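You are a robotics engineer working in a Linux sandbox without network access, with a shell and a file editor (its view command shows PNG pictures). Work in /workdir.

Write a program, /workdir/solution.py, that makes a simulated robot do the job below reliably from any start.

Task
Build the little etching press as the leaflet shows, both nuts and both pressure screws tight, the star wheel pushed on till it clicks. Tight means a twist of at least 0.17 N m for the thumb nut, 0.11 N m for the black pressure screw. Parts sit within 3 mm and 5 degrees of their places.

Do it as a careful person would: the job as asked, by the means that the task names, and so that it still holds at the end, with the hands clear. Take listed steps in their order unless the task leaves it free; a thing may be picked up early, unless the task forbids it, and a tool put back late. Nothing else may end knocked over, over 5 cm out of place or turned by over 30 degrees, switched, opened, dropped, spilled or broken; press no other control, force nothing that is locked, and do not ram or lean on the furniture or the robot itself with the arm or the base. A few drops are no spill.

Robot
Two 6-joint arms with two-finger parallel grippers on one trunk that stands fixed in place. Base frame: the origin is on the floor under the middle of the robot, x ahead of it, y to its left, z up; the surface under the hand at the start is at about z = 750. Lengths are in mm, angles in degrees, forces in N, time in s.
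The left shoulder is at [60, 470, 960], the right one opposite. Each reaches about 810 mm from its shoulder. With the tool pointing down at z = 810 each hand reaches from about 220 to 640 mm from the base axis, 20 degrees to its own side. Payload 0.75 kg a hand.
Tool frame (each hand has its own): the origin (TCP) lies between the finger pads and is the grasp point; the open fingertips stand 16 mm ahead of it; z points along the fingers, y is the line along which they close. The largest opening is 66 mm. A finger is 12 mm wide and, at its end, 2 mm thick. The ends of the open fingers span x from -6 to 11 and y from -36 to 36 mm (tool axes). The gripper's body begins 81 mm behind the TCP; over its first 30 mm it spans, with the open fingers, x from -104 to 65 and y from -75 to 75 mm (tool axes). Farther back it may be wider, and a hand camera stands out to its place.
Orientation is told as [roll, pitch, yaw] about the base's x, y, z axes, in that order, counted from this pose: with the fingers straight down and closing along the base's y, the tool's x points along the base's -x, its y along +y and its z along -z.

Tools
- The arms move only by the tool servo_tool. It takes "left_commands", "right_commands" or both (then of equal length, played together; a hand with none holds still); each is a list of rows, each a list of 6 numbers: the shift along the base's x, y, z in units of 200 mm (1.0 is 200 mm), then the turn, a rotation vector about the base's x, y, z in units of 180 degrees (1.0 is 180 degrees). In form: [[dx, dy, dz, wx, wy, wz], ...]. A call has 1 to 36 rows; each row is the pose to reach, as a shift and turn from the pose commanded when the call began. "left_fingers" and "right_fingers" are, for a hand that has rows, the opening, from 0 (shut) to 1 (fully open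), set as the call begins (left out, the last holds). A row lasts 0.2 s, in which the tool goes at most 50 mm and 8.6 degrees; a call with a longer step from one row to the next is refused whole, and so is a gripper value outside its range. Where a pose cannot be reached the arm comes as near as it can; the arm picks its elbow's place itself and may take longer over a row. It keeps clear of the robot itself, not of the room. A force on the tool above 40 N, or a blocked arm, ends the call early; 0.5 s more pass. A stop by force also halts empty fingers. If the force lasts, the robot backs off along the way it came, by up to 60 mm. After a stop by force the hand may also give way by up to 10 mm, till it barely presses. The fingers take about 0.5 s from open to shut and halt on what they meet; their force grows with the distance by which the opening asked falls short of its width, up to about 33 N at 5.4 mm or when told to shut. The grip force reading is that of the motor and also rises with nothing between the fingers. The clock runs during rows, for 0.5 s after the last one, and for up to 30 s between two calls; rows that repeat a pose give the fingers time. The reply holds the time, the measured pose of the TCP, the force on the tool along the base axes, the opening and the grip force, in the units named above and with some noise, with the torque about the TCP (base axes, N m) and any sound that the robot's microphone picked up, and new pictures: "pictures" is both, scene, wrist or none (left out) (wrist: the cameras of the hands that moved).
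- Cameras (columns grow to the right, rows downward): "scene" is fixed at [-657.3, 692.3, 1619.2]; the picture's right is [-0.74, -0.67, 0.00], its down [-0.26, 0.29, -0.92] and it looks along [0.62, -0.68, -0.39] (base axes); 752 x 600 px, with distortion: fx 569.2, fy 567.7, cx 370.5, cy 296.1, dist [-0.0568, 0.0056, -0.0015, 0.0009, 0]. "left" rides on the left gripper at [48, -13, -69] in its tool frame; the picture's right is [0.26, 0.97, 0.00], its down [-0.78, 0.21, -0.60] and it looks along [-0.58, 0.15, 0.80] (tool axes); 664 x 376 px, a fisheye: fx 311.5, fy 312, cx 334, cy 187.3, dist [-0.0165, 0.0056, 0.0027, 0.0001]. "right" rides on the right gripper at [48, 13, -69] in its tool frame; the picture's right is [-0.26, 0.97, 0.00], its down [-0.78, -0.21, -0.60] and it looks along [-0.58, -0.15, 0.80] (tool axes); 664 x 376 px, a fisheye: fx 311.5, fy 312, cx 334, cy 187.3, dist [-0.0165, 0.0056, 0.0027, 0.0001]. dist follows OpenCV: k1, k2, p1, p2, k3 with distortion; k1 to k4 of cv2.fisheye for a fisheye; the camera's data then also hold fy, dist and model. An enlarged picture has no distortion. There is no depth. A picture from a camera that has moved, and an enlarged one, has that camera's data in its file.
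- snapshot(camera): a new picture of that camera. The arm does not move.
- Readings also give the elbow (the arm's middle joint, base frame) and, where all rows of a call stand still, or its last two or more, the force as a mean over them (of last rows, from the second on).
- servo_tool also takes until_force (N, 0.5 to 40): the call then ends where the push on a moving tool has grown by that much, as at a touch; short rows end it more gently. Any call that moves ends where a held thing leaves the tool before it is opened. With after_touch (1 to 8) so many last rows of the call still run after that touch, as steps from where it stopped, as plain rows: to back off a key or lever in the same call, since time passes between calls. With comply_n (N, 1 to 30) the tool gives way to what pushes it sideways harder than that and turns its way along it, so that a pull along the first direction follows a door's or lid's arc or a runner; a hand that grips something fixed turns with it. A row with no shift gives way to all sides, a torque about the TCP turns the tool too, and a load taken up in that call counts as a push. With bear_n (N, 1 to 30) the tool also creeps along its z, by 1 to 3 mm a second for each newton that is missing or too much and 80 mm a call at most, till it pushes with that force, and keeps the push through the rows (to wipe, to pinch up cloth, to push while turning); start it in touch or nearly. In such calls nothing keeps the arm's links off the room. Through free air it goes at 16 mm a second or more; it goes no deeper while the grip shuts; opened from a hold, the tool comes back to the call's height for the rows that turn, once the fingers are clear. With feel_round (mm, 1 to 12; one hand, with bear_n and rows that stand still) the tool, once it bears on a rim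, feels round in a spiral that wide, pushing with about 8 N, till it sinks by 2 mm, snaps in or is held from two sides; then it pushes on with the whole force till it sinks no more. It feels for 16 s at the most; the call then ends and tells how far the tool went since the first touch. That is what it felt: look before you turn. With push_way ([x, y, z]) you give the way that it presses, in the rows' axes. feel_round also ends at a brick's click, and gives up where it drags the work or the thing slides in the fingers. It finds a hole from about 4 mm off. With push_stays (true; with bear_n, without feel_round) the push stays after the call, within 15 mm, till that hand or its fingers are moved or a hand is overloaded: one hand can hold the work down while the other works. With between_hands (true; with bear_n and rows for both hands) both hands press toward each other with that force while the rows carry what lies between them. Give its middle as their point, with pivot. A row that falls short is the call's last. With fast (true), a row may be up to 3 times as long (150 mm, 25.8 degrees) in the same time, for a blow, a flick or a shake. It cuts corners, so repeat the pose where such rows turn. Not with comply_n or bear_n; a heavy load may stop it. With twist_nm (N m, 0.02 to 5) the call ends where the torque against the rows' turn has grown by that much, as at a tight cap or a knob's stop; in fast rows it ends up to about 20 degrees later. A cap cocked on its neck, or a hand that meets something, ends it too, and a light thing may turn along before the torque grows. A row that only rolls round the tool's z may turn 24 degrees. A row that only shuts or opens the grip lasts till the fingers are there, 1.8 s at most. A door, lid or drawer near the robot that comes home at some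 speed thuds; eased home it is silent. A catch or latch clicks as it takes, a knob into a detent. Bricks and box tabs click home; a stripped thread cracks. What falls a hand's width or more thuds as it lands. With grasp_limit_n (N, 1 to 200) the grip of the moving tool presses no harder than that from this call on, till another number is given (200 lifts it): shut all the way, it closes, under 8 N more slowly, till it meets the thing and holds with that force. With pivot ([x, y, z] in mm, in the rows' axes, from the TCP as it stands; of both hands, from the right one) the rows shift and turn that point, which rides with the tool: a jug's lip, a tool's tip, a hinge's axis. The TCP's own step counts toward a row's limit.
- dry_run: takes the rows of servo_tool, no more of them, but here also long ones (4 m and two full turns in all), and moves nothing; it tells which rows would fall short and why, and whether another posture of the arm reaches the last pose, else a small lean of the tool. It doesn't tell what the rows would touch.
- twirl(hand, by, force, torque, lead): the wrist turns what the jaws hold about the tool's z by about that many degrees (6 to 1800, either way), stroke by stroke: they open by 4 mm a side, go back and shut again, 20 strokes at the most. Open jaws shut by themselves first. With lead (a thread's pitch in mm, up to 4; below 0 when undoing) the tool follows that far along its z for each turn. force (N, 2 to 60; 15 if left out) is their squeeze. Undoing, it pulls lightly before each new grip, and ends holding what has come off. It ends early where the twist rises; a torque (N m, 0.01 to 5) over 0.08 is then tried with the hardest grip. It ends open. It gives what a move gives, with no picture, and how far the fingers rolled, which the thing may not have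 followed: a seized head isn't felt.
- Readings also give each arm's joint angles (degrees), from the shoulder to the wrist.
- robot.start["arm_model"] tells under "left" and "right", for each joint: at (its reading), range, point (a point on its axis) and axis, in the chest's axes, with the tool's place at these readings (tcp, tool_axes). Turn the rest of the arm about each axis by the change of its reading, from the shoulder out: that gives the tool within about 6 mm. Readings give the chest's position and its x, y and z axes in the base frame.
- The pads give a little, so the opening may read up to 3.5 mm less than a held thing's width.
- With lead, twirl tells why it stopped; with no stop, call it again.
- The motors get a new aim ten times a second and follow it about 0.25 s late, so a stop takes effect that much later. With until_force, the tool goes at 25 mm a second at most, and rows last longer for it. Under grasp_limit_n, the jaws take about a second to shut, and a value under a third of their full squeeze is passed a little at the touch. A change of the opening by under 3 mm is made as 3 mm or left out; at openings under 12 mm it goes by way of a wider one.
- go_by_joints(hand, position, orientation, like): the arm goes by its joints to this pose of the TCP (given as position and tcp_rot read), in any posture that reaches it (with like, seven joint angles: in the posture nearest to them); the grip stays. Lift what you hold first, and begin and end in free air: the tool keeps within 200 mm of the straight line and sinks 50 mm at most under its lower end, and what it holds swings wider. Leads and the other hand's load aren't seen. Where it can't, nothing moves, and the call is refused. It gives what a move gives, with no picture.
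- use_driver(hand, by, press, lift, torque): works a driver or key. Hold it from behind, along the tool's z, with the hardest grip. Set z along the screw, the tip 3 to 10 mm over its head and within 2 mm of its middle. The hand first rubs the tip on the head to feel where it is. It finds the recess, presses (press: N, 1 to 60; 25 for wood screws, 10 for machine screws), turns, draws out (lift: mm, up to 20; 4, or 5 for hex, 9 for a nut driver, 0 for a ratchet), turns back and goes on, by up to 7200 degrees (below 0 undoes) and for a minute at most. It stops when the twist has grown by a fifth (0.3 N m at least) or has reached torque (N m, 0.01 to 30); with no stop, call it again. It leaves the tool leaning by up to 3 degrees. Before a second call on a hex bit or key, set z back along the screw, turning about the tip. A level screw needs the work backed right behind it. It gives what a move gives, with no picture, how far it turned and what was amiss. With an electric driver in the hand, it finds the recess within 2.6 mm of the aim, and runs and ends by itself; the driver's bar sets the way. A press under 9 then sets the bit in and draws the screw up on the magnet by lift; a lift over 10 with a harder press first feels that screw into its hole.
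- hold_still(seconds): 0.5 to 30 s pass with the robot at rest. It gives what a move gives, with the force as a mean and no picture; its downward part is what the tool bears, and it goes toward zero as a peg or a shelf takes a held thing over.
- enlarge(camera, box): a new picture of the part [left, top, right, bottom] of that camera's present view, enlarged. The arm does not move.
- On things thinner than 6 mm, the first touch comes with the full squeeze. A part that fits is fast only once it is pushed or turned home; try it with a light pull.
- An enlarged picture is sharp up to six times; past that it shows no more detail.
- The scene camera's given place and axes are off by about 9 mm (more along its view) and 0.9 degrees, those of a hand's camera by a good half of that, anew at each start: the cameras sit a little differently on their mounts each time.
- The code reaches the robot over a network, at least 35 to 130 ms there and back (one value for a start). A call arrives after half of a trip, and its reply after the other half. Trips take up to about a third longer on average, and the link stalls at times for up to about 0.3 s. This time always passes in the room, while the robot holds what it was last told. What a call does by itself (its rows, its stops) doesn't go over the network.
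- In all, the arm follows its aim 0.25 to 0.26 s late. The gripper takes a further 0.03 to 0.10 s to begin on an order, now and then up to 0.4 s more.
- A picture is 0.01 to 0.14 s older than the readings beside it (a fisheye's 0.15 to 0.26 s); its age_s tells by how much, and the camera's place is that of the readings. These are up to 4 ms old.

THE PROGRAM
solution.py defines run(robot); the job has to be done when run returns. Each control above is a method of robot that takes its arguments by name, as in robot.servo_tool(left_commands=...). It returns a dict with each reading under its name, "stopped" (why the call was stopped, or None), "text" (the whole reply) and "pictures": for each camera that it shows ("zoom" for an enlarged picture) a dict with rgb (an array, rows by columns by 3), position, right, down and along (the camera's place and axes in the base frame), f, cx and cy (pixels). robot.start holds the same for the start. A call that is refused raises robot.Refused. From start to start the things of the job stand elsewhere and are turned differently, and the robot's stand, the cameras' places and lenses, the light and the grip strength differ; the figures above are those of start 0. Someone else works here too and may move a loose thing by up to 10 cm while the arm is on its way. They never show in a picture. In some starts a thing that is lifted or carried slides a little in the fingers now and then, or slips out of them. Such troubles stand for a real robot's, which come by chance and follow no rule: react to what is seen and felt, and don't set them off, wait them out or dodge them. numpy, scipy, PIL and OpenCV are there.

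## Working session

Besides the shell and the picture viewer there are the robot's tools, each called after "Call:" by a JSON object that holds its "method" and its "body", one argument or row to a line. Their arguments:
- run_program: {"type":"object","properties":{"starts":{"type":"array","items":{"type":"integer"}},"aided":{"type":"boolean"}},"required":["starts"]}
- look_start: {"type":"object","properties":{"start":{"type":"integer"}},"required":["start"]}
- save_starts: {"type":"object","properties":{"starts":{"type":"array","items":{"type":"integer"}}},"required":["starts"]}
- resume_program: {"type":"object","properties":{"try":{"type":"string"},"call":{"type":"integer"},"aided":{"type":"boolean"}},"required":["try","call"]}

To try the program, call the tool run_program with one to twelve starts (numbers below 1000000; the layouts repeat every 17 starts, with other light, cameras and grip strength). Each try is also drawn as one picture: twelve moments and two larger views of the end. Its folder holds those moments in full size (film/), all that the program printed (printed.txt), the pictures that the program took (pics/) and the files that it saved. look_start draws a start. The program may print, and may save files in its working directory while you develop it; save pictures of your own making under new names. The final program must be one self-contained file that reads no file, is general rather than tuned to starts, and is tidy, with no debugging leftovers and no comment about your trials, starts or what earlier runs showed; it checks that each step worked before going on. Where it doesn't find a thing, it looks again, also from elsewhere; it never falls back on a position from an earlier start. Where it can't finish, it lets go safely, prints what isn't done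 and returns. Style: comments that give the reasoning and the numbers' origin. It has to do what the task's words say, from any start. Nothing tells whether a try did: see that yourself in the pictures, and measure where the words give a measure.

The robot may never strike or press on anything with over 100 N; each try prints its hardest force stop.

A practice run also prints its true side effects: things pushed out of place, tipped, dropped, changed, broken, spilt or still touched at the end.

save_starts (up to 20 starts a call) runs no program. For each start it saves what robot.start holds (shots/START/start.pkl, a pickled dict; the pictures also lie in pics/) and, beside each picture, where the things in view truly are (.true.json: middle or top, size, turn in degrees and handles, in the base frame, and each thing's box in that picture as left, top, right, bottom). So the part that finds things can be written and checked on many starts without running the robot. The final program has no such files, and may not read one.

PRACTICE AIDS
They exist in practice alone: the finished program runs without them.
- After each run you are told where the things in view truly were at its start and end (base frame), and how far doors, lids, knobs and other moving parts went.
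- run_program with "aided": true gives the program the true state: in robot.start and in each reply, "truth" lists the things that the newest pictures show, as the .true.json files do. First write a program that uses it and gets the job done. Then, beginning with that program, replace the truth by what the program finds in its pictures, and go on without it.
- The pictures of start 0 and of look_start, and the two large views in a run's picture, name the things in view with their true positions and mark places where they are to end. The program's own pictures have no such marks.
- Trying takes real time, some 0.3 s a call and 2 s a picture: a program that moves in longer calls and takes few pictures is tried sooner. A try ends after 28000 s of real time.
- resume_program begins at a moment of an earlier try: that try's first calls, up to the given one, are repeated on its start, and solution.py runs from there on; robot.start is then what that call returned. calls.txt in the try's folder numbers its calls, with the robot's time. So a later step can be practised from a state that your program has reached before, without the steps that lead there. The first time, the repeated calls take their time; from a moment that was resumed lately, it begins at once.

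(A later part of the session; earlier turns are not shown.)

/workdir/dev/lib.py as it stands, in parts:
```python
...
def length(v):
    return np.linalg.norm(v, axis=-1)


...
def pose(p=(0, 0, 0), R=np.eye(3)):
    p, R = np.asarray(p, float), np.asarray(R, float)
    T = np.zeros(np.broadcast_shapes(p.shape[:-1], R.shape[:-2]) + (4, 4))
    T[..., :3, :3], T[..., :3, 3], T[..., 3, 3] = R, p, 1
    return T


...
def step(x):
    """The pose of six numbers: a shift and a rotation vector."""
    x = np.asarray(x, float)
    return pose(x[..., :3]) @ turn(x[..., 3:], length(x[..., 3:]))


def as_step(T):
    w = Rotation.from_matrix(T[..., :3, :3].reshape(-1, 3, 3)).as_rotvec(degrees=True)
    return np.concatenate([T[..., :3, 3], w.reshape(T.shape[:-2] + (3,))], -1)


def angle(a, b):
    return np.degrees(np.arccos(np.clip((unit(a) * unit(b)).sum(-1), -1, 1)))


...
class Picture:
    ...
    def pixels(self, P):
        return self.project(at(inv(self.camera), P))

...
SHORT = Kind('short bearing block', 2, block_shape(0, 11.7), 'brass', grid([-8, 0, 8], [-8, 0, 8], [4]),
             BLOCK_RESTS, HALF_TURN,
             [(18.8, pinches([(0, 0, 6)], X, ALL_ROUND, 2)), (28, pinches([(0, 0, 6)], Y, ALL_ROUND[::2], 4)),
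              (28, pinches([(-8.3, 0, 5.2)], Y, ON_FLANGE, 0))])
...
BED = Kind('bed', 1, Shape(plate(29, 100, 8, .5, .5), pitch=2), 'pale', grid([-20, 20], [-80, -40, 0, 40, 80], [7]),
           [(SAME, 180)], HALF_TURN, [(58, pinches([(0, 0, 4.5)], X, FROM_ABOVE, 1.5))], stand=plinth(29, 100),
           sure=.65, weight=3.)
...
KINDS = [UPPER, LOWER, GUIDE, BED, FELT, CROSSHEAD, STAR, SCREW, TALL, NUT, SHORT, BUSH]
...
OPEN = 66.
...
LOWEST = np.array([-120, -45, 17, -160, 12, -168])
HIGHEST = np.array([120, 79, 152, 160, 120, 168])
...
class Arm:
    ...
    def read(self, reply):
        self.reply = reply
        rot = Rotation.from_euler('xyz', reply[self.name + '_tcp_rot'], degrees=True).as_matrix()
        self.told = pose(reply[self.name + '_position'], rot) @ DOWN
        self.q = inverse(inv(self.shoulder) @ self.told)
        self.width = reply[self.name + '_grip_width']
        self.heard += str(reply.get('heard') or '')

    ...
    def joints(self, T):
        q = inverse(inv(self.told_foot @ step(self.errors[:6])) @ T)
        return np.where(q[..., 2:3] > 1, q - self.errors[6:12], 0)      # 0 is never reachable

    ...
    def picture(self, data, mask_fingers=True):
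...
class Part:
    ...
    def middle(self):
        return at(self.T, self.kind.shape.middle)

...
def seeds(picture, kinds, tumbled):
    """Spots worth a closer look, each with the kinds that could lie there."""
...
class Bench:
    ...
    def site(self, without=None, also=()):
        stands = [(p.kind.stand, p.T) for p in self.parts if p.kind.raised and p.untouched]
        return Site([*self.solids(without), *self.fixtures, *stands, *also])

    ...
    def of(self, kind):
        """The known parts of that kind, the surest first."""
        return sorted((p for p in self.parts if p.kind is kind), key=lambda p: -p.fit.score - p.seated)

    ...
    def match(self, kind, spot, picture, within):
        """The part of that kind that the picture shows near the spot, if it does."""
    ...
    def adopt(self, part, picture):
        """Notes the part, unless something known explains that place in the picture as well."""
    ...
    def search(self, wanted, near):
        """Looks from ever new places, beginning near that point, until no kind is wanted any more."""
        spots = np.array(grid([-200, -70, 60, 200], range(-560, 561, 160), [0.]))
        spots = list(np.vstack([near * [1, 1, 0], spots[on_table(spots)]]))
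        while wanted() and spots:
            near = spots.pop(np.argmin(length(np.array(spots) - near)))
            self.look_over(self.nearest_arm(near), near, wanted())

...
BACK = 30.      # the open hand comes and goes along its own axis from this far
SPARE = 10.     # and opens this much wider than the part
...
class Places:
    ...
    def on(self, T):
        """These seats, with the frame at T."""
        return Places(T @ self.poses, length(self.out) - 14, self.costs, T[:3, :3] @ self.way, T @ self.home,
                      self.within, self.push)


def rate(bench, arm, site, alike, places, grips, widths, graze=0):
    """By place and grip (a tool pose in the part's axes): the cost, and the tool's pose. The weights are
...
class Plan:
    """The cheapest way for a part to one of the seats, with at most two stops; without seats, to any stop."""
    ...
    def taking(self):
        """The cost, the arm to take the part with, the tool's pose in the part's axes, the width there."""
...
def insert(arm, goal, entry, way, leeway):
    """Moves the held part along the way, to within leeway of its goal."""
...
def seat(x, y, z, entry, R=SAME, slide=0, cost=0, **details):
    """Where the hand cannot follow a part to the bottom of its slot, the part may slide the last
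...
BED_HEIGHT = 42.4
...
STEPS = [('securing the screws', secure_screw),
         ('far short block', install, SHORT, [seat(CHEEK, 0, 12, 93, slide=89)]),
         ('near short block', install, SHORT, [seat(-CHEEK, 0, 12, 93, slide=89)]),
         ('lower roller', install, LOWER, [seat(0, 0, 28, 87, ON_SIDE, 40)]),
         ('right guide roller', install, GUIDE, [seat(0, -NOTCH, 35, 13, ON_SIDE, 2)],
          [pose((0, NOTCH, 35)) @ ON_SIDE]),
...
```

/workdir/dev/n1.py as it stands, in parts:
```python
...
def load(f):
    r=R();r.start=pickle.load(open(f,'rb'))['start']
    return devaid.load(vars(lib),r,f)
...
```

```bash
cd /workdir; ls runs/063_start226/pics | grep png | sed 's/.png//' | tr '\n' ' ' | fold -w 220; echo; cat runs/063_start226/pics/654_zoom.json; echo; cat runs/063_start226/pics/653_left.json; sed -n 1,60p src/20_pictures.py
```

```text
000_left 000_right 000_scene 008_right 012_zoom 016_zoom 020_zoom 024_zoom 028_zoom 031_zoom 037_zoom 042_zoom 049_left 054_zoom 058_zoom 061_zoom 065_zoom 069_zoom 072_zoom 078_zoom 082_zoom 088_left 089_zoom 090_zoom 0
91_zoom 092_zoom 093_zoom 094_zoom 096_zoom 097_zoom 098_zoom 101_left 102_zoom 104_zoom 105_zoom 106_zoom 109_left 110_zoom 112_zoom 113_zoom 114_zoom 115_zoom 119_left 120_zoom 123_left 124_zoom 126_zoom 127_zoom 128_z
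oom 131_left 132_zoom 134_zoom 135_zoom 136_zoom 142_right 143_zoom 144_zoom 145_zoom 146_zoom 147_zoom 151_right 152_zoom 153_zoom 154_zoom 155_zoom 156_zoom 157_zoom 158_zoom 159_zoom 160_zoom 161_zoom 165_right 166_zo
om 167_zoom 168_zoom 169_zoom 170_zoom 171_zoom 172_zoom 173_zoom 177_right 178_zoom 179_zoom 180_zoom 181_zoom 182_zoom 183_zoom 184_zoom 185_zoom 186_zoom 187_zoom 188_zoom 192_right 193_zoom 194_zoom 195_zoom 196_zoom
 197_zoom 198_zoom 199_zoom 200_zoom 201_zoom 203_zoom 207_right 208_zoom 209_zoom 210_zoom 214_right 215_zoom 216_zoom 217_zoom 218_zoom 219_zoom 220_zoom 221_zoom 222_zoom 223_zoom 224_zoom 225_zoom 228_right 230_zoom 
231_zoom 232_zoom 233_zoom 234_zoom 235_zoom 236_zoom 237_zoom 238_zoom 239_zoom 240_zoom 241_zoom 246_zoom 248_zoom 253_zoom 257_zoom 263_zoom 266_zoom 273_zoom 275_zoom 280_zoom 284_zoom 290_zoom 293_zoom 298_zoom 300_
zoom 305_zoom 308_zoom 309_left 319_zoom 322_left 323_zoom 327_zoom 331_zoom 333_zoom 338_zoom 343_zoom 344_left 358_zoom 361_left 362_zoom 366_zoom 368_left 374_left 378_left 379_left 388_left 392_left 393_zoom 398_zoom
 400_zoom 405_left 408_left 415_left 418_zoom 425_zoom 427_right 433_right 436_right 437_right 442_right 445_right 446_zoom 456_zoom 458_zoom 463_left 466_left 467_left 473_left 476_left 477_zoom 481_left 482_zoom 485_le
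ft 486_zoom 489_left 490_zoom 493_left 494_zoom 497_left 498_zoom 501_left 502_zoom 505_left 506_zoom 509_left 510_zoom 514_left 515_zoom 518_left 519_zoom 522_left 523_zoom 526_left 529_left 530_zoom 533_left 534_zoom 5
37_left 540_left 543_left 549_right 550_zoom 553_right 556_right 557_zoom 560_right 563_right 566_right 569_right 570_zoom 571_zoom 574_right 575_zoom 578_right 582_right 585_right 588_right 591_right 594_right 597_right
 602_left 603_zoom 604_zoom 607_left 608_zoom 611_left 613_zoom 616_left 617_zoom 620_left 621_zoom 624_left 625_zoom 628_left 629_zoom 632_left 633_zoom 636_left 637_zoom 640_left 641_zoom 644_left 645_zoom 648_left 649
_zoom 653_left 654_zoom 
{"position": [612.6, 282.4, 1030.8], "right": [-0.985, -0.1719, -0.0148], "down": [-0.172, 0.972, 0.1604], "along": [-0.0131, 0.1605, -0.987], "f": 541.6, "cx": 329.2, "cy": 426.6, "age_s": 0.244}
{"position": [612.5, 282.4, 1030.8], "right": [-0.985, -0.1719, -0.0147], "down": [-0.172, 0.972, 0.1604], "along": [-0.0132, 0.1605, -0.987], "f": 311.5, "cx": 334.0, "cy": 187.3, "fy": 312.0, "dist": [-0.0165, 0.0056, 0.0027, 0.0001], "model": "fisheye", "age_s": 0.217}

# ---------------------------------------------------------------------------------------------
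# Pictures, and fitting a model's edges to them.
# ---------------------------------------------------------------------------------------------
class Picture:
    """A hand camera's picture. Whoever takes it adds q (the joints) and camera (its pose)."""

    def __init__(self, data):
        self.rgb = np.asarray(data['rgb'])
        self.size = np.array(self.rgb.shape[1::-1])
        self.f = np.array([data['f'], data.get('fy', data['f'])])
        self.centre = np.array([data['cx'], data['cy']]) - .5       # pixel middles lie at halves
        self.bend = np.r_[data['dist'][3::-1], 1] if data.get('model') == 'fisheye' else None
        U, _, Vt = np.linalg.svd(np.c_[data['right'], data['down'], data['along']])
        self.told = pose(data['position'], U @ Vt)
        self.q = self.camera = self.fingers = None
        self.cast, self.kept = np.ones(3), {}

    def project(self, P):
        """Pixels of points given in the camera's axes."""
        if self.bend is None:
            return self.centre + self.f * P[..., :2] / np.maximum(P[..., 2:], 1e-3)
        r = np.maximum(length(P[..., :2]), 1e-9)
        a = np.minimum(np.arctan2(r, P[..., 2]), 1.5)
        return self.centre + self.f * P[..., :2] * (a * np.polyval(self.bend, a * a) / r)[..., None]

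    def rays(self, uv):
        m = (np.asarray(uv, float) - self.centre) / self.f
        if self.bend is None:
            return unit(np.concatenate([m, np.ones_like(m[..., :1])], -1))
        a = d = np.maximum(length(m), 1e-9)[..., None]
        for _ in range(6):
            a = d / np.polyval(self.bend, a * a)
        return np.concatenate([m / d * np.sin(a), np.cos(a)], -1)

    def pixels(self, P):
        return self.project(at(inv(self.camera), P))

    def on_plane(self, uv, z):
        """Where the pixels' rays meet the level z."""
        eye, rays = self.camera[:3, 3], self.rays(uv) @ self.camera[:3, :3].T
        return eye + rays * ((z - eye[2]) / np.minimum(rays[..., 2], -.05))[..., None]

    def shows(self, uv, margin=4):
        """Which pixels lie in the picture and are not behind the hand's own fingers."""
        inside = (uv > margin).all(-1) & (uv < self.size - 1 - margin).all(-1)
        if self.fingers is None:
            return inside
        return inside & ~self.sample(self.fingers, uv)

    def sample(self, layer, uv):
        u, v = np.moveaxis(np.clip(uv + .5, 0, self.size - 1).astype(int), -1, 0)
        return layer[v, u]

    def blurred(self, scale):
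        if scale not in self.kept:
            self.kept[scale] = cv2.GaussianBlur(self.rgb.astype(np.float32), (0, 0), .6 * scale)
        return self.kept[scale]
```

```bash
cd /workdir/dev; cat > /tmp/t3.py <<'E'
import sys,time,json,glob;sys.path.insert(0,'/workdir/dev')
from n1 import *
from PIL import Image
lib.note=lambda *a:None
b=load('/workdir/runs/064_start226/s6.pkl')
D='/workdir/runs/063_start226/pics/'
def data(n):
    d=json.load(open(D+n+'.json'));d['rgb']=np.array(Image.open(D+n+'.png').convert('RGB'));return d
L=b.arms[0];L.width=66
seats = [seat(0, y, BED_HEIGHT, 84, cost=abs(y) / 24, within=(9, 4)) for y in (-58, -46, 46, 58)]
bed=b.of(BED)[0]
for n in '482 486 490 494 498 502 506 510 515 519 523 604 608 654'.split():
    p=L.picture(data(n+'_zoom'))
    m=b.match(BED,np.array([55,280,5.]),p,41)
    if m:
        bed.T=m.T
        pl=Plan(b,bed,seats);c=pl.taking()[0]
        print(n,m.middle(),as_step(m.T)[3:],round(m.fit.score,2),c)
    else: print(n,None)
E
PYTHONPATH=.:$PYTHONPATH python /tmp/t3.py
```

```text
482 [ 54.8 279.9   8.2] [-0.1  0.2  0.2] 0.75 2.7144799785748828
486 [ 54.7 280.2   8. ] [-0.7  0.1 -0. ] 0.74 2.727770579402692
490 [ 54.8 280.7   7.4] [-1.8 -0.9  0.1] 0.83 2.753390226574812
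494 [ 55.  280.5   7.2] [-1.6  1.2 -0.1] 0.85 2.7487321581225697
498 [ 54.9 280.5   7.3] [  0.8   2.9 179.9] 0.83 2.752178418761874
502 [ 55.1 280.5   7.3] [-1.7  1.  -0.1] 0.85 2.7512166929522843
506 [ 55.1 280.8   7.1] [  1.6   3.2 179.9] 0.85 2.75767606692271
510 [ 54.8 280.8   7. ] [-1.9  1.3 -0.1] 0.82 2.7557927655218264
515 [ 55.  280.4   7.2] [-1.6  0.7 -0.1] 0.74 2.74838440311725
519 [ 55.3 279.8   7.6] [-0.7  1.  -0.1] 0.74 2.7295643939829195
523 [ 55.5 280.    7.6] [-0.7  1.7 -0.2] 0.66 2.731500838624127
604 None
608 None
654 [ 54.9 280.4   7.7] [   0.5   -1.8 -180. ] 0.79 2.73723912316495
```

```bash
cd /workdir/dev; cat > /tmp/t4.py <<'E'
import sys,time,json,glob;sys.path.insert(0,'/workdir/dev')
from n1 import *
from PIL import Image
lib.note=lambda *a:None
lib.keep=lambda *a:None
lib.truth=lambda *a:''
b=load('/workdir/runs/064_start226/s0.pkl')
D='/workdir/runs/063_start226/pics/'
def data(n):
    d=json.load(open(D+n+'.json'));d['rgb']=np.array(Image.open(D+n+'.png').convert('RGB'));return d
names=sorted(f.split('/')[-1][:-5] for f in glob.glob(D+'*.json'))
b.parts=[]
for a in b.arms: a.width=66
for n in names:
    k=int(n[:3])
    if not 88<=k<=241: continue
    if 'zoom' not in n:
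        arm=b.arms[n.endswith('right')];snap=arm.picture(data(n));S=seeds(snap,KINDS,set());continue
    p=arm.picture(data(n))
    # the seed nearest to the zoom's middle
    if not S: continue
    spot,riv=min(S,key=lambda s:length(p.pixels(s[0])-p.size/2))
    d=length(p.pixels(spot)-p.size/2)/p.size[0]
    found=[b.match(kind,spot,p,16+kind.shape.radius/4) for kind in riv]
    for part in sorted(filter(None,found),key=lambda p:-p.fit.evidence): b.adopt(part,p)
    print(n,spot,round(d,2),[(k.name[:5],round(q.fit.score,2),q.middle()) for k,q in zip(riv,found) if q])
for p in b.parts: print(p.kind.name,p.middle(),round(p.fit.score,2))
E
PYTHONPATH=.:$PYTHONPATH python /tmp/t4.py 2>&1 | cut -c1-200 | awk '!/\[\]$/'
```

```text
090_zoom [-182.   343.3    5. ] 0.05 [('short', np.float64(0.85), array([-184. ,  340.6,    1.1]))]
091_zoom [-73.9 353.6   6.6] 0.18 [('guide', np.float64(0.75), array([-75., 355.,  10.]))]
093_zoom [-182.   343.3    5. ] 0.16 [('thumb', np.float64(0.61), array([-181.1,  345. ,    7.3])), ('short', np.float64(0.79), array([-184.2,  340.7,    0.6]))]
110_zoom [ 52.5 320.4  25.2] 0.03 [('bed', np.float64(0.9), array([ 55.9, 282. ,   1.6]))]
112_zoom [-59.8 199.7  15.8] 0.21 [('lower', np.float64(0.73), array([-70.2, 199.8,  16.5]))]
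120_zoom [-211.8  142.6    5. ] 0.04 [('short', np.float64(0.87), array([-212.4,  142.7,    1.5]))]
126_zoom [-114.1 -112.6    5. ] 0.03 [('thumb', np.float64(0.86), array([-114.2, -110. ,    3.1]))]
127_zoom [ -83.9 -164.9    5. ] 0.04 [('tall ', np.float64(0.83), array([ -86.3, -154.4,    9.6]))]
132_zoom [ 52.4 226.   27. ] 0.11 [('felt', np.float64(0.88), array([ 52.9, 234.9,  22.1]))]
135_zoom [-76.7 294.5   4.3] 0.03 [('guide', np.float64(0.79), array([-75.1, 290.1,   9.5]))]
144_zoom [  21.  -136.8    5. ] 0.07 [('press', np.float64(0.75), array([  20.5, -150.5,    8.5]))]
145_zoom [ -87.4 -159.4    5. ] 0.35 [('tall ', np.float64(0.86), array([ -86.3, -155.5,    7.5]))]
146_zoom [  21.  -136.8    5. ] 0.06 [('press', np.float64(0.78), array([  20.5, -150.6,    8.3]))]
147_zoom [-73.5 215.5   8.2] 0.02 [('lower', np.float64(0.71), array([-70.1, 200. ,  16.8]))]
153_zoom [-170.     0.4    7.2] 0.06 [('felt', np.float64(0.92), array([-169.7,    0.1,    6.9]))]
161_zoom [ -83.1 -159.1    5. ] 0.21 [('tall ', np.float64(0.87), array([ -85.8, -155.1,    8.4]))]
169_zoom [ -55.4 -295.6    5. ] 0.17 [('cross', np.float64(0.82), array([ -54.8, -295.2,    8.1]))]
183_zoom [  79.1 -338.3    5. ] 0.09 [('star ', np.float64(0.71), array([  77.5, -332.8,   13. ]))]
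184_zoom [  -4.4 -375.6    5. ] 0.08 [('woode', np.float64(0.61), array([  -4.8, -375.8,    0.8]))]
186_zoom [  81.  -413.5    5. ] 0.14 [('press', np.float64(0.8), array([  71.2, -424.1,    8.3]))]
187_zoom [-173.5  -11.4    2. ] 0.13 [('felt', np.float64(0.84), array([-171.1,    1. ,    5.9]))]
194_zoom [ -96.7 -399.1    5. ] 0.06 [('thumb', np.float64(0.87), array([ -97.9, -397.8,    0.7]))]
195_zoom [ -79.8 -377.6    5. ] 0.06 [('woode', np.float64(0.77), array([ -80.6, -375.4,    0.9]))]
196_zoom [ -96.7 -399.1    5. ] 0.07 [('thumb', np.float64(0.8), array([ -97.5, -397.5,    1.6]))]
198_zoom [ -71.4 -199.3   14.1] 0.05 [('long-', np.float64(0.72), array([ -70.6, -200.4,   16.8]))]
209_zoom [-186.4 -442.1    5. ] 0.06 [('tall ', np.float64(0.86), array([-189.4, -443.6,   -4.9]))]
210_zoom [ -59.5 -199.2   14.7] 0.04 [('long-', np.float64(0.79), array([ -70.6, -200.2,   17.2]))]
222_zoom [-104.2 -161.1    7.1] 0.14 [('guide', np.float64(0.51), array([ -91.1, -167.7,    3.1]))]
223_zoom [ -68.9 -185.8    7. ] 0.04 [('long-', np.float64(0.77), array([ -70.4, -199.6,   17. ])), ('guide', np.float64(0.52), array([ -50.4, -181.2,    2.6]))]
224_zoom [ -55.5 -197.4   16.3] 0.04 [('long-', np.float64(0.78), array([ -70.8, -199.7,   16.9])), ('guide', np.float64(0.51), array([ -50.4, -180.7,    2.2]))]
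231_zoom [  -4.7 -378.1    5. ] 0.04 [('woode', np.float64(0.8), array([  -5.5, -374.6,    0.5]))]
236_zoom [ -79.4 -379.2    5. ] 0.03 [('woode', np.float64(0.81), array([ -81.1, -374.7,    0.4]))]
237_zoom [ -96.1 -398.9    5. ] 0.04 [('thumb', np.float64(0.9), array([ -97.7, -397. ,    1.6]))]
240_zoom [ -70.6 -303.2    5. ] 0.08 [('cross', np.float64(0.84), array([ -55.1, -295.5,    9.1]))]
241_zoom [ -70.6 -303.2    5. ] 0.25 [('cross', np.float64(0.85), array([ -55.1, -295.5,    9.1]))]
guide roller [-75. 355.  10.] 0.75
short bearing block [-184.2  340.7    0.6] 0.79
bed [ 55.9 282.    1.6] 0.9
lower roller [-70.2 199.8  16.5] 0.73
short bearing block [-212.4  142.7    1.5] 0.87
thumb nut [-114.2 -110.     3.1] 0.86
tall bearing block [ -86.3 -154.4    9.6] 0.83
felt [ 52.9 234.9  22.1] 0.88
guide roller [-75.1 290.1   9.5] 0.79
pressure screw [  20.5 -150.5    8.5] 0.75
felt [-169.7    0.1    6.9] 0.92
crosshead [ -54.8 -295.2    8.1] 0.82
star wheel [  77.5 -332.8   13. ] 0.71
wooden bush [  -4.8 -375.8    0.8] 0.61
pressure screw [  71.2 -424.1    8.3] 0.8
thumb nut [ -97.9 -397.8    0.7] 0.87
wooden bush [ -80.6 -375.4    0.9] 0.77
long-shafted roller [ -70.6 -200.4   16.8] 0.72
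tall bearing block [-189.4 -443.6   -4.9] 0.86
guide roller [ -50.4 -180.7    2.2] 0.51
```

```bash
cd /workdir; sed -n 246,272p runs/064_start226/notes.txt | grep -v "  pic" | cut -c1-220; sed -n 596,629p runs/064_start226/notes.txt | grep -v "  pic" | cut -c1-220;  sed -n 143,158p runs/064_start226/notes.txt | grep -v "  pic" | cut -c1-220
```

```text
171| plan short bearing block [-179.14  311.7     1.44] take [ 0. inf] finish [18.07   inf] direct [21.67   inf] best [21.67   inf]
171| take left short bearing block lean 46.29 t 535.1
171|   locate short bearing block [0.85, 0.85, 0.84, 0.85, 0.85] 0.71 549 moved [-0.01  0.26  0.32  0.19  0.23  0.02] at [-178.93  311.81    1.75] 
172|   near 20 [-0.84  0.01 -0.33 -0.18 -0.09 -0.2 ]
172|   locate short bearing block [0.78, 0.78, 0.78, 0.78, 0.78] 0.59 550 moved [-0.25  0.04 -0.22 -0.12  0.13 -0.05] at [-179.    312.04    1.53] 
172|   near 7 [ 0.56  0.21 -0.67 -0.15  0.05 -0.15]
172|   at [-0.47  0.27  0.83  0.1  -0.02  0.21]
172|   shut 26.8 28.0 33.0 [ 0.04  0.16  1.31 -0.09 -0.    0.48]
172|   lifted 26.0 [ 0.25  1.62 -2.24]
172|   inspect short bearing block 3 0.83 492 slid [ 0.46  0.84  0.65 -0.29 -0.05  0.55] w 26.8 at [-178.64  309.52   30.18] 
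175| put [inf, 27.8] False [-180.  310.   -5.] lean 46.05
176|   inspect short bearing block 3 0.9 492 slid [-0.01 -0.01 -0.04 -0.02  0.01 -0.02] w 26.8 at [-180.79  311.42   28.  ] 
176|     in 21.0 [ 0.16 -0.05  0.45] [-0.01 -0.26  0.1 ] [ 0.9 -0.9  1.9]
176|     in 18.0 [-0.11 -0.25 -0.1 ] [ 0.01 -0.06 -0.06] [-2.   2.   2.2]
176|     in 15.5 [-0.02  0.11 -0.04] [-0.01 -0.14 -0.01] [-1.7  2.8  2.5]
176|     in 5.0 [-0.11  0.48  0.13] [ 0.23 -0.08 -0.13] [-2.9  3.   2.2]
176|     in 0.3 [0.18 0.9  0.27] [ 0.31 -0.21 -0.08] [-2.9  3.3  4.9]
176|   inspect short bearing block 3 0.88 492 slid [ 0.07 -0.01 -0.11  0.02 -0.11  0.  ] w 26.8 at [-180.08  312.61    1.79] 
176|   locate short bearing block [0.39, 0.33, 0.86, 0.86, 0.86] 0.82 551 moved [ 2.26  1.07  1.06  0.11 -0.01  0.03] at [-179.78  312.49    1.91] 
176| plan short bearing block [-179.78  312.49    1.91] take [ 0. inf] finish [18.07   inf] direct [21.66   inf] best [21.66   inf]
176| take left short bearing block lean 46.01 t 585.4
237| plan short bearing block [-180.53  281.47    5.17] take [1.5 inf] finish [18.07   inf] direct [22.1  inf] best [22.1  inf]
237| take left short bearing block lean 44.12 t 1032.1
238|   locate short bearing block [0.85, 0.85, 0.85, 0.85, 0.85] 0.74 550 moved [-0.04 -0.31  0.02 -0.28  0.03 -0.17] at [-180.28  281.35    5.21] 
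238|   near 20 [ 0.35  1.64 -1.6  -0.09 -0.07  0.27]
238|   locate short bearing block [0.84, 0.84, 0.84, 0.84, 0.84] 0.66 533 moved [ 0.04  0.08 -0.01  0.17 -0.16  0.12] at [-180.34  281.37    5.19] 
238|   near 7 [-0.64 -0.13  0.37  0.27 -0.05  0.26]
238|   at [-0.16 -0.25 -0.19  0.01  0.09 -0.11]
238|   shut 26.8 28.0 33.0 [-0.26  0.26  0.04 -0.16  0.09 -0.18]
238|   lifted 26.0 [0.58 0.6  1.8 ]
238|   inspect short bearing block 3 0.87 497 slid [-0.95  0.91  0.37 -0.04 -0.34  0.07] w 26.8 at [-181.06  280.17   29.46] 
239| put [14.6] True [ 39.   0. 101.] lean 46.57
239|   inspect short bearing block 3 0.88 495 slid [-0.06  0.04  0.05  0.08  0.12  0.01] w 26.8 at [ 39.03   0.33 129.7 ] 
239|   track [0.78, 0.78] 429 [-0.05 -0.06 -0.18 -0.02 -0.05  0.01] 
239|     in 13.0 [-0.17  2.5  -2.08] [ 0.39  0.44 -0.14] [-5.3  7.5  0.2]
239|     in 10.0 [ 0.01 -1.    1.41] [-0.13 -0.3   0.19] [-7.3 11.9  0.3]
239|     in 7.5 [ 0.53 -0.48  3.03] [-0.52 -0.01  0.16] [ 4.3 -7.8 -0.1]
239|     in 0.3 [1.73 0.08 4.07] [ 0.02 -0.83 -0.14] [ 0.4 -0.4  4.2]
239|     in -0.7 [ 1.71 -0.54  5.08] [ 0.08 -0.75 -0.38] [-5.1  7.3  2.5]
239|     in -2.7 [ 1.64 -0.69  7.12] [-0.18 -0.83 -0.26] [-3.4  6.1  5.1]
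239|     felt round -1.95
239|     in -0.7 [-0.91 -1.26  2.26] [-0.01  0.07 -0.18] [-5.   5.4 -1.5]
239|   inspect short bearing block 3 0.85 484 slid [-0.16  0.17  0.03  0.65  0.6  -0.7 ] w 26.8 at [ 39.19   0.79 108.93] 
240|   track [0.81, 0.81] 571 [ 0.01  0.24 -0.2  -0.   -0.04 -0.04] 
240|   locate short bearing block [0.85, 0.85, 0.85, 0.85, 0.85] 0.8 428 moved [ 0.44 -0.56 -0.48 -0.36 -0.08  0.11] at [39.44 -0.31 17.37] 
240|   seated 0.68 0.39
240| SAVED far short block 2 671 t 1077.4 346.0 MB 224
133| plan short bearing block [-212.73  142.21    1.11] take [0.   3.54] finish [17.58   inf] direct [22.49   inf] best [22.49   inf]
136| plan short bearing block [-183.7   340.7     1.74] take [ 0. inf] finish [17.58   inf] direct [29.84   inf] best [26.66   inf]
136| take left short bearing block lean 50.21 t 178.5
137|   locate short bearing block [0.86, 0.86, 0.87, 0.87, 0.87] 0.77 397 moved [ 1.18 -0.49  0.68 -0.23 -0.29  0.27] at [-212.08  143.27    1.79] 
137|   near 20 [ 0.08 -0.11 -0.19 -0.    0.12 -0.2 ]
137|   locate short bearing block [0.8, 0.81, 0.8, 0.81, 0.81] 0.69 328 moved [-0.12 -0.11  0.19  0.01 -0.02  0.02] at [-211.98  143.13    1.98] 
137|   near 7 [ 0.11 -0.42 -0.18  0.12 -0.12  0.04]
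137|   at [ 0.7   0.01 -0.94 -0.   -0.08 -0.18]
137|   shut 26.8 28.0 32.5 [ 0.71  0.42 -0.79 -0.1   0.01  0.09]
137|   lifted 26.0 [-0.38  0.96  0.18]
137|   inspect short bearing block 3 0.86 250 slid [-0.71  1.11  0.29  0.59 -0.16  0.37] w 26.8 at [-210.95  141.91   27.81] 
137| put [14.9] True [ 39.   0. 101.] lean 49.86
138| TROUBLE the left arm was stopped: stopped in row 7 (left hand): the held thing left the tool; the commanded pose is now the measured one
```

```bash
cd /workdir; python - <<'E'
import glob,re,collections
# how often a take that was planned as direct ended at a stop
for f in sorted(glob.glob('runs/0[456]*_start*/notes.txt')):
    L=open(f).read().splitlines();out=[];plans=[];direct=None
    for l in L:
        m=re.search(r'\| plan (.*?) \[.*direct \[(.*?)\] best \[(.*?)\]',l)
        if m: plans.append((min(map(float,m[3].split())),min(map(float,m[2].split())),m[1]))
        if '| take ' in l and plans:
            b,d,n=min(plans);direct=(n if abs(b-d)<.02 else None);plans=[]
        m=re.search(r'\| put \[(.*?)\] (True|False)',l)
        if m and direct and m[2]=='False' and ',' in m[1]: out.append(direct[:5]);direct=None
    if out: print(f[5:18],int(f.split('start')[1].split('/')[0])%17,dict(collections.Counter(out)))
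E
```

```text
042_start0/no 0 {'short': 1}
042_start1/no 1 {'short': 1}
042_start13/n 13 {'bed': 1}
044_start51/n 0 {'tall ': 1}
044_start52/n 1 {'star ': 1}
044_start60/n 9 {'long-': 1}
044_start65/n 14 {'bed': 1, 'star ': 1}
047_start71/n 3 {'bed': 1, 'star ': 1}
047_start77/n 9 {'bed': 1}
047_start78/n 10 {'bed': 4}
047_start79/n 11 {'star ': 1}
047_start80/n 12 {'bed': 1, 'star ': 1}
047_start84/n 16 {'lower': 1, 'thumb': 1}
048_start101/ 16 {'short': 1}
048_start90/n 5 {'short': 12, 'lower': 1, 'tall ': 1}
048_start95/n 10 {'bed': 2}
050_start107/ 5 {'tall ': 9}
050_start110/ 8 {'bed': 1}
050_start111/ 9 {'star ': 1}
050_start113/ 11 {'bed': 1}
050_start114/ 12 {'bed': 1}
050_start115/ 13 {'bed': 2}
054_start120/ 1 {'press': 1}
054_start124/ 5 {'short': 1}
054_start127/ 8 {'bed': 1}
054_start129/ 10 {'star ': 1}
054_start130/ 11 {'bed': 16}
055_start131/ 12 {'bed': 1}
055_start135/ 16 {'tall ': 1}
055_start141/ 5 {'guide': 1}
055_start145/ 9 {'bed': 2}
064_start226/ 5 {'short': 15}
```

```bash
cd /workdir; grep -v "  pic" runs/054_start130/notes.txt | grep -n "plan bed" | head -3; grep -v "  pic" runs/054_start130/notes.txt | awk '/plan bed/{c++} c==1||c==2||c==5' | grep "plan\|take\|shut\|inspect\|put" | cut -c1-200; grep -v "  pic" runs/050_start107/notes.txt | awk '/plan tall/{c++} c>=3&&c<=6' | grep "plan\|take\|shut\|inspect\|put" | cut -c1-200; cd dev; cat > /tmp/t5.py <<'E'
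import sys,time;sys.path.insert(0,'/workdir/dev')
from n1 import *
lib.note=lambda *a:None
def why(b,arm,site,kind,places,grip,width):
    tools=places.poses[:,None]@kind.alike@grip
    T=tools.reshape(-1,4,4);i=np.repeat(np.arange(len(places.poses)),len(kind.alike))
    lean,tilt=angle(T[:,:3,2],-Z),abs(angle(T[:,:3,1],Z)-90)
    ok=(lean<88)&(tilt<58);T=T[ok];i=i[ok]
    m=lambda q:np.minimum(q-LOWEST,HIGHEST-q).min(-1)
    r=[m(arm.joints(T))]+[m(arm.joints(pose(o*places.out[i])@T@pose(-bk*Z))) for o,bk in ((1,0),(.5,0),(0,BACK))]
    r=np.min(r,0)
    room=np.array([site.room(arm,T@pose(-bk*Z),min(width+sp,OPEN),least=-99) for bk,sp in ((0,SPARE),(0,0),(8,SPARE),(18,SPARE),(BACK,SPARE))])
    k=np.argmax(np.minimum(r,room.min(0)))
    return r[k],room[:,k]
def case(f,kind,seats,arm_i):
    b=load(f);part=[p for p in b.of(kind) if not p.seated][0];p=Plan(b,part,seats)
    arm=b.arms[arm_i];rng=np.random.default_rng(0)
    for j in np.argsort(p.finish[arm_i])[:10]:
        if not np.isfinite(p.finish[arm_i,j]): break
        g,w=kind.grips[j],kind.widths[j];res=[];ws=[]
        for n in range(20):
            d=rng.normal(0,1,6)*[.8,.6,.8,.4,.4,.5]
            gg=g@step(d)
            c=min(rate(b,arm,p.site,kind.alike,s.on(b.frame),gg[None],np.r_[w])[0].min() for s in seats)
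            res.append(np.isfinite(c))
            if not res[-1]: ws.append(max((why(b,arm,p.site,kind,s.on(b.frame),gg,w) for s in seats),key=lambda r:min(r[0],r[1].min())))
        print(j,w,g[:3,2],round(p.finish[arm_i,j],1),'ok',np.mean(res),'nominal',max((why(b,arm,p.site,kind,s.on(b.frame),g,w) for s in seats),key=lambda r:min(r[0],r[1].min())),'bad',ws[:2])
case('/workdir/runs/064_start226/s1.pkl',SHORT,STEPS[1][3],0)
print()
case('/workdir/runs/054_start130/s6.pkl',BED,[seat(0, y, BED_HEIGHT, 84, cost=abs(y) / 24, within=(9, 4)) for y in (-58, -46, 46, 58)],0)
E
PYTHONPATH=.:$PYTHONPATH python /tmp/t5.py | sed 's/np.float64//g; s/array//g' | cut -c1-260
```

```text
286:142| plan bed [ 54.66 279.11   4.58] take [ 0. inf] finish [0.   0.42] direct [ 0. inf] best [ 0. inf]
306:144| plan bed [-117.89  118.42   -1.64] take [ 0. inf] finish [0.   0.42] direct [ 0. inf] best [ 0. inf]
326:145| plan bed [-118.83  119.16   -1.57] take [ 0. inf] finish [0.   0.42] direct [ 0. inf] best [ 0. inf]
142| plan bed [ 54.66 279.11   4.58] take [ 0. inf] finish [0.   0.42] direct [ 0. inf] best [ 0. inf]
142| take left bed lean 1.08 t 543.8
143|   shut 57.5 58.0 32.8 [ 0.    0.45  0.51 -0.25 -0.04 -0.13]
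143|   inspect bed 3 0.84 421 slid [-2.   -0.31 -0.66  0.5   0.35  0.16] w 57.5 at [ 56.69 282.41  35.11] TRUE [ 57 280  35] yaw -90.0 tilt 1
143| put [inf, inf, inf, inf, 5.3] False [-120.  120.   -5.] lean 0.63
143|   inspect bed 3 0.88 418 slid [ 2.47  0.05  0.25 -0.05 -0.73  0.19] w 57.5 at [-119.62  122.37   25.15] TRUE [-120  121   26] yaw 105.0 tilt 0
143|   inspect bed 3 0.9 415 slid [-0.45  0.07  0.08  0.28  0.15  0.06] w 57.5 at [-118.27  119.03    0.1 ] TRUE [-118  118    1] yaw 105.0 tilt 0
144| plan bed [-117.89  118.42   -1.64] take [ 0. inf] finish [0.   0.42] direct [ 0. inf] best [ 0. inf]
144| take left bed lean 0.64 t 583.8
144|   shut 57.5 58.0 32.5 [-1.4  -0.01  0.35 -0.02 -0.23 -0.28]
144|   inspect bed 3 0.84 420 slid [-2.46 -0.59 -0.24  0.17  0.56  0.13] w 57.5 at [-117.54  120.93   25.6 ] TRUE [-117  118   26] yaw 105.0 tilt 0
144| put [inf, inf, inf, inf, 5.0] False [-120.  120.   -5.] lean 0.81
145|   inspect bed 3 0.88 413 slid [ 2.31  0.13  0.34 -0.46 -0.76  0.03] w 57.5 at [-119.25  121.4    25.71] TRUE [-120  121   26] yaw -75.0 tilt 1
145|   inspect bed 3 0.89 420 slid [-0.54  0.07  0.14  0.22  0.1   0.09] w 57.5 at [-118.87  119.08   -0.8 ] TRUE [-119  119    0] yaw -75.0 tilt 0
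148| plan bed [-119.22  119.99   -1.49] take [ 0. inf] finish [0.   0.42] direct [ 0. inf] best [ 0. inf]
148| take left bed lean 0.63 t 711.6
148|   shut 57.5 58.0 33.3 [ 0.06 -0.04 -0.09  0.02  0.04 -0.1 ]
149|   inspect bed 3 0.85 426 slid [-1.57 -0.37  0.13  0.08  0.26  0.31] w 57.5 at [-118.96  121.08   24.83] TRUE [-119  119   25] yaw -75.0 tilt 0
149| put [inf, inf, inf, inf, 5.0] False [-120.  120.   -5.] lean 0.23
149|   inspect bed 3 0.87 420 slid [ 1.68 -0.11 -0.1  -0.48 -0.35 -0.19] w 57.5 at [-118.47  122.65   26.12] TRUE [-119  122   27] yaw 105.0 tilt 1
149|   inspect bed 3 0.9 421 slid [-0.55  0.07  0.14  0.25  0.14  0.1 ] w 57.5 at [-118.63  119.34   -0.45] TRUE [-119  119    0] yaw 105.0 tilt 0
119| plan tall bearing block [-101.21  -49.39    5.58] take [1.81 1.56] finish [7.51 7.42] direct [10.9  11.04] best [10.9  11.04]
119| take left tall bearing block lean 33.71 t 664.6
120|   shut 26.6 28.0 33.0 [ 0.42  0.99  0.23 -0.44 -0.03 -0.04]
121|   inspect tall bearing block 3 0.85 343 slid [-2.03  0.49  2.27  0.5   4.65  0.51] w 26.6 at [-100.25  -50.27   25.23] TRUE [-102  -50   26] yaw -125.0 tilt 89
123| put [inf, 16.1] False [-168.87  126.42    4.4 ] lean 29.32
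123|   inspect tall bearing block 3 0.83 341 slid [ 2.3  -0.12 -1.95 -0.04 -4.85 -0.08] w 26.6 at [-181.    119.07   33.99] TRUE [-181  119   33] yaw -60.0 tilt 85
123| put [4.8, 16.2] True [38.32 -0.18 96.7 ] lean 55.83
124|   inspect tall bearing block 3 0.9 331 slid [-2.14 -0.19  2.15 -1.24  4.84 -0.55] w 26.6 at [ 41.     0.45 131.21] TRUE [ 39   0 132] yaw 90.0 tilt 0
124| put [inf, 16.1] False [-168.87  126.42    4.4 ] lean 29.33
124|   inspect tall bearing block 3 0.86 326 slid [ 0.09 -0.36 -0.23 -0.59 -0.02 -0.08] w 26.6 at [-180.4   121.26   32.02] TRUE [-181  121   33] yaw -60.0 tilt 85
124|   inspect tall bearing block 3 0.86 328 slid [ 0.02  0.02 -0.05  0.03 -0.02 -0.05] w 26.6 at [-179.97  120.28    5.69] TRUE [-181  120    7] yaw -60.0 tilt 85
125| plan tall bearing block [-181.11  120.74    3.7 ] take [1.51 2.61] finish [7.54 7.48] direct [11.06 11.01] best [11.06 11.01]
125| take right tall bearing block lean 43.7 t 758.7
125|   shut 26.6 28.0 33.5 [ 0.59  0.05 -1.01  0.14  0.02  0.05]
126|   inspect tall bearing block 3 0.84 334 slid [ 0.06  0.42 -0.09 -0.83  0.25 -0.12] w 26.6 at [-182.82  116.3    21.92] TRUE [-183  116   21] yaw -61.0 tilt 89
126| put [4.7] True [38.83 -0.22 90.7 ] lean 52.24
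126|   inspect tall bearing block 3 0.83 332 slid [-3.02  0.2   2.87  0.94  6.15  0.47] w 26.6 at [ 41.51   0.64 136.51] TRUE [ 40   0 137] yaw 90.0 tilt 4
128| put [inf, 16.2] False [-172.85 -280.      4.4 ] lean 31.62
129|   inspect tall bearing block 3 0.81 333 slid [-0.02 -0.28  0.04 -0.86 -0.03 -0.48] w 26.6 at [-160.59 -280.48   31.43] TRUE [-159 -281   34] yaw 90.0 tilt 83
129|   inspect tall bearing block 3 0.81 332 slid [-0.   -0.02  0.1  -0.04 -0.01  0.02] w 26.6 at [-160.21 -278.78    4.37] TRUE [-159 -279    7] yaw 90.0 tilt 83
129| plan tall bearing block [-158.77 -279.02    4.93] take [inf 1.5] finish [7.5 7.5] direct [  inf 10.91] best [  inf 10.91]
129| take right tall bearing block lean 38.36 t 875.6
130|   shut 26.6 28.0 33.3 [ 0.61  0.47  0.71  0.11  0.35 -0.13]
131|   inspect tall bearing block 3 0.8 334 slid [-1.9   0.54  4.09 -0.41  7.09 -0.44] w 26.6 at [-163.05 -277.21   25.69] TRUE [-161 -277   28] yaw 94.0 tilt 91
133| put [inf, 16.2] False [-88.87 -56.42   4.4 ] lean 31.26
134|   inspect tall bearing block 3 0.81 335 slid [-0.05  0.06  0.03  0.07 -0.04  0.  ] w 26.6 at [-99.95 -48.24  31.36] TRUE [-101  -48   33] yaw -120.0 tilt 83
134|   inspect tall bearing block 3 0.86 335 slid [ 0.06  0.19 -0.11  0.58 -0.01  0.36] w 26.6 at [-98.87 -48.21   5.71] TRUE [-100  -48    8] yaw -120.0 tilt 83
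135| plan tall bearing block [-99.16 -47.89   5.37] take [1.75 1.57] finish [7.5 7.5] direct [10.89 10.91] best [10.89 10.91]
135| take left tall bearing block lean 34.28 t 825.4
135|   shut 26.6 28.0 33.8 [ 0.67  0.37 -0.12 -0.22 -0.2  -0.09]
136|   inspect tall bearing block 3 0.88 328 slid [-1.83  0.02  2.14 -1.09  4.5  -0.58] w 26.6 at [-97.31 -47.67  26.28] TRUE [-99 -48  27] yaw -119.0 tilt 89
138| put [inf, 16.1] False [-182.85  170.      4.4 ] lean 29.32
138|   inspect tall bearing block 3 0.91 330 slid [-0.04 -0.02  0.07 -0.09  0.01 -0.04] w 26.6 at [-168.24  170.28   31.35] TRUE [-167  170   32] yaw 90.0 tilt 84
138|   inspect tall bearing block 3 0.92 330 slid [-0.   -0.01  0.01 -0.07  0.   -0.02] w 26.6 at [-170.27  169.81    5.46] TRUE [-170  170    7] yaw 90.0 tilt 85
150 28.0 [ 0.8  0.  -0.6] 17.6 ok 0.95 nominal ((1.8618935183496141), ([ 2.3,  2.3,  2.6,  7.1, 13. ])) bad [((3.1399225007734195), ([-15. ,   0.9,   0.9,   5.4,  11.2]))]
148 28.0 [ 0.8  0.  -0.6] 17.9 ok 0.75 nominal ((2.6725475536160346), ([ 1.8,  1.8,  0.3,  4.8, 10.6])) bad [((1.7336003345567796), ([ 1.2,  1.2, -0.3,  4.3, 10. ])), ((5.280167714354604), ([-12.8,   2.2,   0.5,   5.1,  10.9]))]
155 28.0 [ 0.7  0.  -0.7] 18.1 ok 0.2 nominal ((3.128301362933154), ([ 1.5,  1.8,  2. ,  6.1, 12.1])) bad [((4.291001268057819), ([-13.7,   2.2,   1.5,   6.2,  11.6])), ((1.2844614496778064), ([-14.1,   2. ,   2.5,   6.6,  12.6]))]
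152 28.0 [ 0.7  0.  -0.7] 18.8 ok 0.8 nominal ((1.5057047731720878), ([ 1.2,  1.5,  3.6,  8.1, 14. ])) bad [((4.642176238104248), ([-13.9,   1.7,  24.3,  28.9,  34.8])), ((-0.9802421655422293), ([-14.2,   1.6,   5. ,   9.9,  15. ]))]
154 28.0 [ 0.7  0.  -0.7] 20.6 ok 0.45 nominal ((0.20569448017139536), ([ 1.2,  1.5, 26.1, 13.2, 16.5])) bad [((-3.923190755490282), ([-14.9,   1.2,   6. ,  12.1,  16.2])), ((-3.167618220026922), ([ 0.7,  0.9, 12.8, 10.5, 16.4]))]

15 58.0 [ 0.   0.3 -1. ] 2.0 ok 1.0 nominal ((4.30655282011962), ([ 4.2,  7.3, 11.9, 21.5, 33.1])) bad []
8 58.0 [ 0.  -0.3 -1. ] 2.0 ok 1.0 nominal ((4.30655282011962), ([ 4.2,  7.3, 11.9, 21.5, 33.1])) bad []
7 58.0 [ 0.  -0.3 -1. ] 2.0 ok 1.0 nominal ((34.13926626377116), ([ 4. ,  6.2, 11.8, 19.6, 30.5])) bad []
16 58.0 [ 0.   0.3 -1. ] 2.0 ok 1.0 nominal ((34.13926626377116), ([ 4. ,  6.2, 11.8, 19.6, 30.5])) bad []
17 58.0 [ 0.   0.4 -0.9] 2.1 ok 1.0 nominal ((30.82736602424046), ([ 3.6,  6.4, 11. , 20.2, 31.3])) bad []
6 58.0 [ 0.  -0.4 -0.9] 2.1 ok 1.0 nominal ((30.82736602424046), ([ 3.6,  6.4, 11. , 20.2, 31.3])) bad []
4 58.0 [ 0.  -0.5 -0.9] 2.2 ok 1.0 nominal ((29.565920428505798), ([ 3.1,  5.6, 10. , 18.7, 29.1])) bad []
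19 58.0 [ 0.   0.5 -0.9] 2.2 ok 1.0 nominal ((29.565920428505798), ([ 3.1,  5.6, 10. , 18.7, 29.1])) bad []
18 58.0 [ 0.   0.4 -0.9] 2.2 ok 1.0 nominal ((31.08560272986469), ([ 3.4,  6.5, 10.8, 20. , 31.1])) bad []
5 58.0 [ 0.  -0.4 -0.9] 2.2 ok 1.0 nominal ((31.085602729864682), ([ 3.4,  6.5, 10.8, 20. , 31.1])) bad []
```

```bash
cd /workdir; python - <<'E'
import glob,re,collections,numpy as np
Z=collections.defaultdict(list);S=collections.Counter()
for f in sorted(glob.glob('runs/0[456]*_start*/notes.txt')):
    for l in open(f):
        if 'SAVED 0' in l:
            P=eval(l[l.index('['):])
            c=collections.Counter(p[0] for p in P)
            for k,n in c.items():
                if n>(2 if k in('guide roller','pressure screw','tall bearing block','thumb nut','short bearing block','wooden bush') else 1): print('surplus',f[5:18],[p for p in P if p[0]==k])
            break
        m=re.search(r'adopt (.*?) \[(.*?)\] (\S+)',l)
        if m: Z[m[1]].append((float(m[2].split()[2]),float(m[3]),f[5:18],m[2]))
for k,v in Z.items():
    z=np.array([a[0] for a in v]);print(k,len(z),np.percentile(z,[0,2,50,98,100]).round(1),[(a[0],a[1],a[2]) for a in sorted(v)[-3:]])
E
grep -n "BOARD_TOP =\|BOARD_TOP,\|TABLE_TOP" src/30_models.py src/10_geometry.py | head; cat src/85_threads.py src/87_star.py | grep -n "install\|Plan\|rescue\|take(" 
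```

```text
surplus 044_start51/n [('guide roller', [-75, 353, 9], 0.81), ('guide roller', [-78, 283, 4], 0.75), ('guide roller', [144, -273, 10], 0.53)]
surplus 044_start51/n [('lower roller', [-70, 199, 18], 0.75), ('lower roller', [168, -273, 0], 0.52)]
surplus 044_start53/n [('guide roller', [-74, 355, 9], 0.73), ('guide roller', [-74, 290, 9], 0.73), ('guide roller', [117, -294, 10], 0.56)]
surplus 044_start53/n [('long-shafted roller', [-80, 200, 16], 0.71), ('long-shafted roller', [-67, -203, 11], 0.71)]
surplus 044_start55/n [('guide roller', [-74, 355, 9], 0.8), ('guide roller', [-74, 290, 9], 0.71), ('guide roller', [194, 239, -7], 0.52)]
surplus 044_start58/n [('lower roller', [-71, 199, 18], 0.76), ('lower roller', [-61, -202, 12], 0.68)]
surplus 044_start61/n [('long-shafted roller', [-61, 199, 17], 0.72), ('long-shafted roller', [-70, -200, 15], 0.77)]
surplus 044_start62/n [('bed', [54, 277, 5], 0.9), ('bed', [0, -391, 7], 0.67)]
surplus 044_start62/n [('guide roller', [-75, 355, 9], 0.83), ('guide roller', [-75, 289, 9], 0.77), ('guide roller', [195, -260, -7], 0.51)]
surplus 044_start67/n [('lower roller', [-69, 199, 17], 0.77), ('lower roller', [-60, -200, 16], 0.71)]
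surplus 047_start80/n [('guide roller', [-75, 355, 10], 0.78), ('guide roller', [-75, 289, 10], 0.77), ('guide roller', [303, -265, -7], 0.74)]
surplus 050_start114/ [('guide roller', [-75, 290, 9], 0.8), ('guide roller', [-74, 355, 9], 0.76), ('guide roller', [-48, -185, 3], 0.68)]
surplus 054_start120/ [('bed', [55, 281, 5], 0.76), ('bed', [-124, 391, 3], 0.75)]
surplus 054_start127/ [('felt', [-170, 0, 6], 0.89), ('felt', [-50, -313, -5], 0.77)]
short bearing block 159 [-9.7 -9.   1.4  2.4  9. ] [(2.63, 0.76, '054_start126/'), (3.28, 0.9, '047_start75/n'), (8.98, 0.55, '050_start107/')]
lower roller 85 [-0.2  6.8 16.9 18.5 18.8] [(18.47, 0.69, '055_start141/'), (18.63, 0.67, '054_start126/'), (18.8, 0.76, '044_start58/n')]
guide roller 194 [-8.2 -7.2  9.5 10.7 10.8] [(10.71, 0.7, '055_start137/'), (10.73, 0.62, '047_start78/n'), (10.77, 0.55, '047_start70/n')]
bed 104 [-10.    1.8   6.6  28.7  34.7] [(29.64, 0.87, '061_start131/'), (30.56, 0.9, '062_start157/'), (34.71, 0.85, '059_start157/')]
tall bearing block 159 [-6.  -5.5  8.1  9.4  9.6] [(9.5, 0.82, '047_start76/n'), (9.56, 0.82, '054_start120/'), (9.6, 0.85, '047_start81/n')]
felt 82 [-5.1 -0.3  7.2  9.7 12.2] [(9.02, 0.82, '054_start126/'), (10.88, 0.75, '055_start141/'), (12.17, 0.87, '055_start137/')]
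thumb nut 159 [-8.8 -8.1  2.3  3.4  5.2] [(3.47, 0.75, '050_start103/'), (3.9, 0.87, '048_start88/n'), (5.22, 0.71, '048_start86/n')]
long-shafted roller 82 [-0.7  6.2 16.4 17.4 17.7] [(17.36, 0.74, '044_start60/n'), (17.38, 0.78, '044_start65/n'), (17.7, 0.72, '044_start61/n')]
star wheel 82 [ 4.3  4.5 12.7 13.8 14.4] [(13.74, 0.7, '044_start60/n'), (13.78, 0.67, '042_start13/n'), (14.37, 0.68, '053_start118/')]
crosshead 79 [ 0.9  5.6  8.2  9.5 10.4] [(9.44, 0.81, '047_start70/n'), (9.49, 0.85, '048_start101/'), (10.39, 0.64, '042_start13/n')]
wooden bush 160 [0.1 0.5 1.7 2.8 2.9] [(2.82, 0.64, '050_start113/'), (2.84, 0.61, '047_start84/n'), (2.9, 0.58, '048_start94/n')]
pressure screw 158 [-4.9 -4.7  8.6 10.3 11.2] [(10.48, 0.77, '054_start128/'), (10.58, 0.69, '050_start102/'), (11.15, 0.76, '044_start67/n')]
src/30_models.py:35:BOARD_TOP, TABLE_TOP = -5., -15.    # the frame has 5 mm feet, and the board is 10 mm thick
src/30_models.py:36:SLAB = Shape([box(*BOARD, TABLE_TOP, BOARD_TOP - 1)], pitch=900)
src/30_models.py:52:    return np.where((x > BOARD[0]) & (x < BOARD[1]) & (y > BOARD[2]) & (y < BOARD[3]), BOARD_TOP, TABLE_TOP)
116:    part, arm = install(bench, kind, [start], shelves), None
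124:                part = install(bench, kind, [start], shelves, part=part)
```

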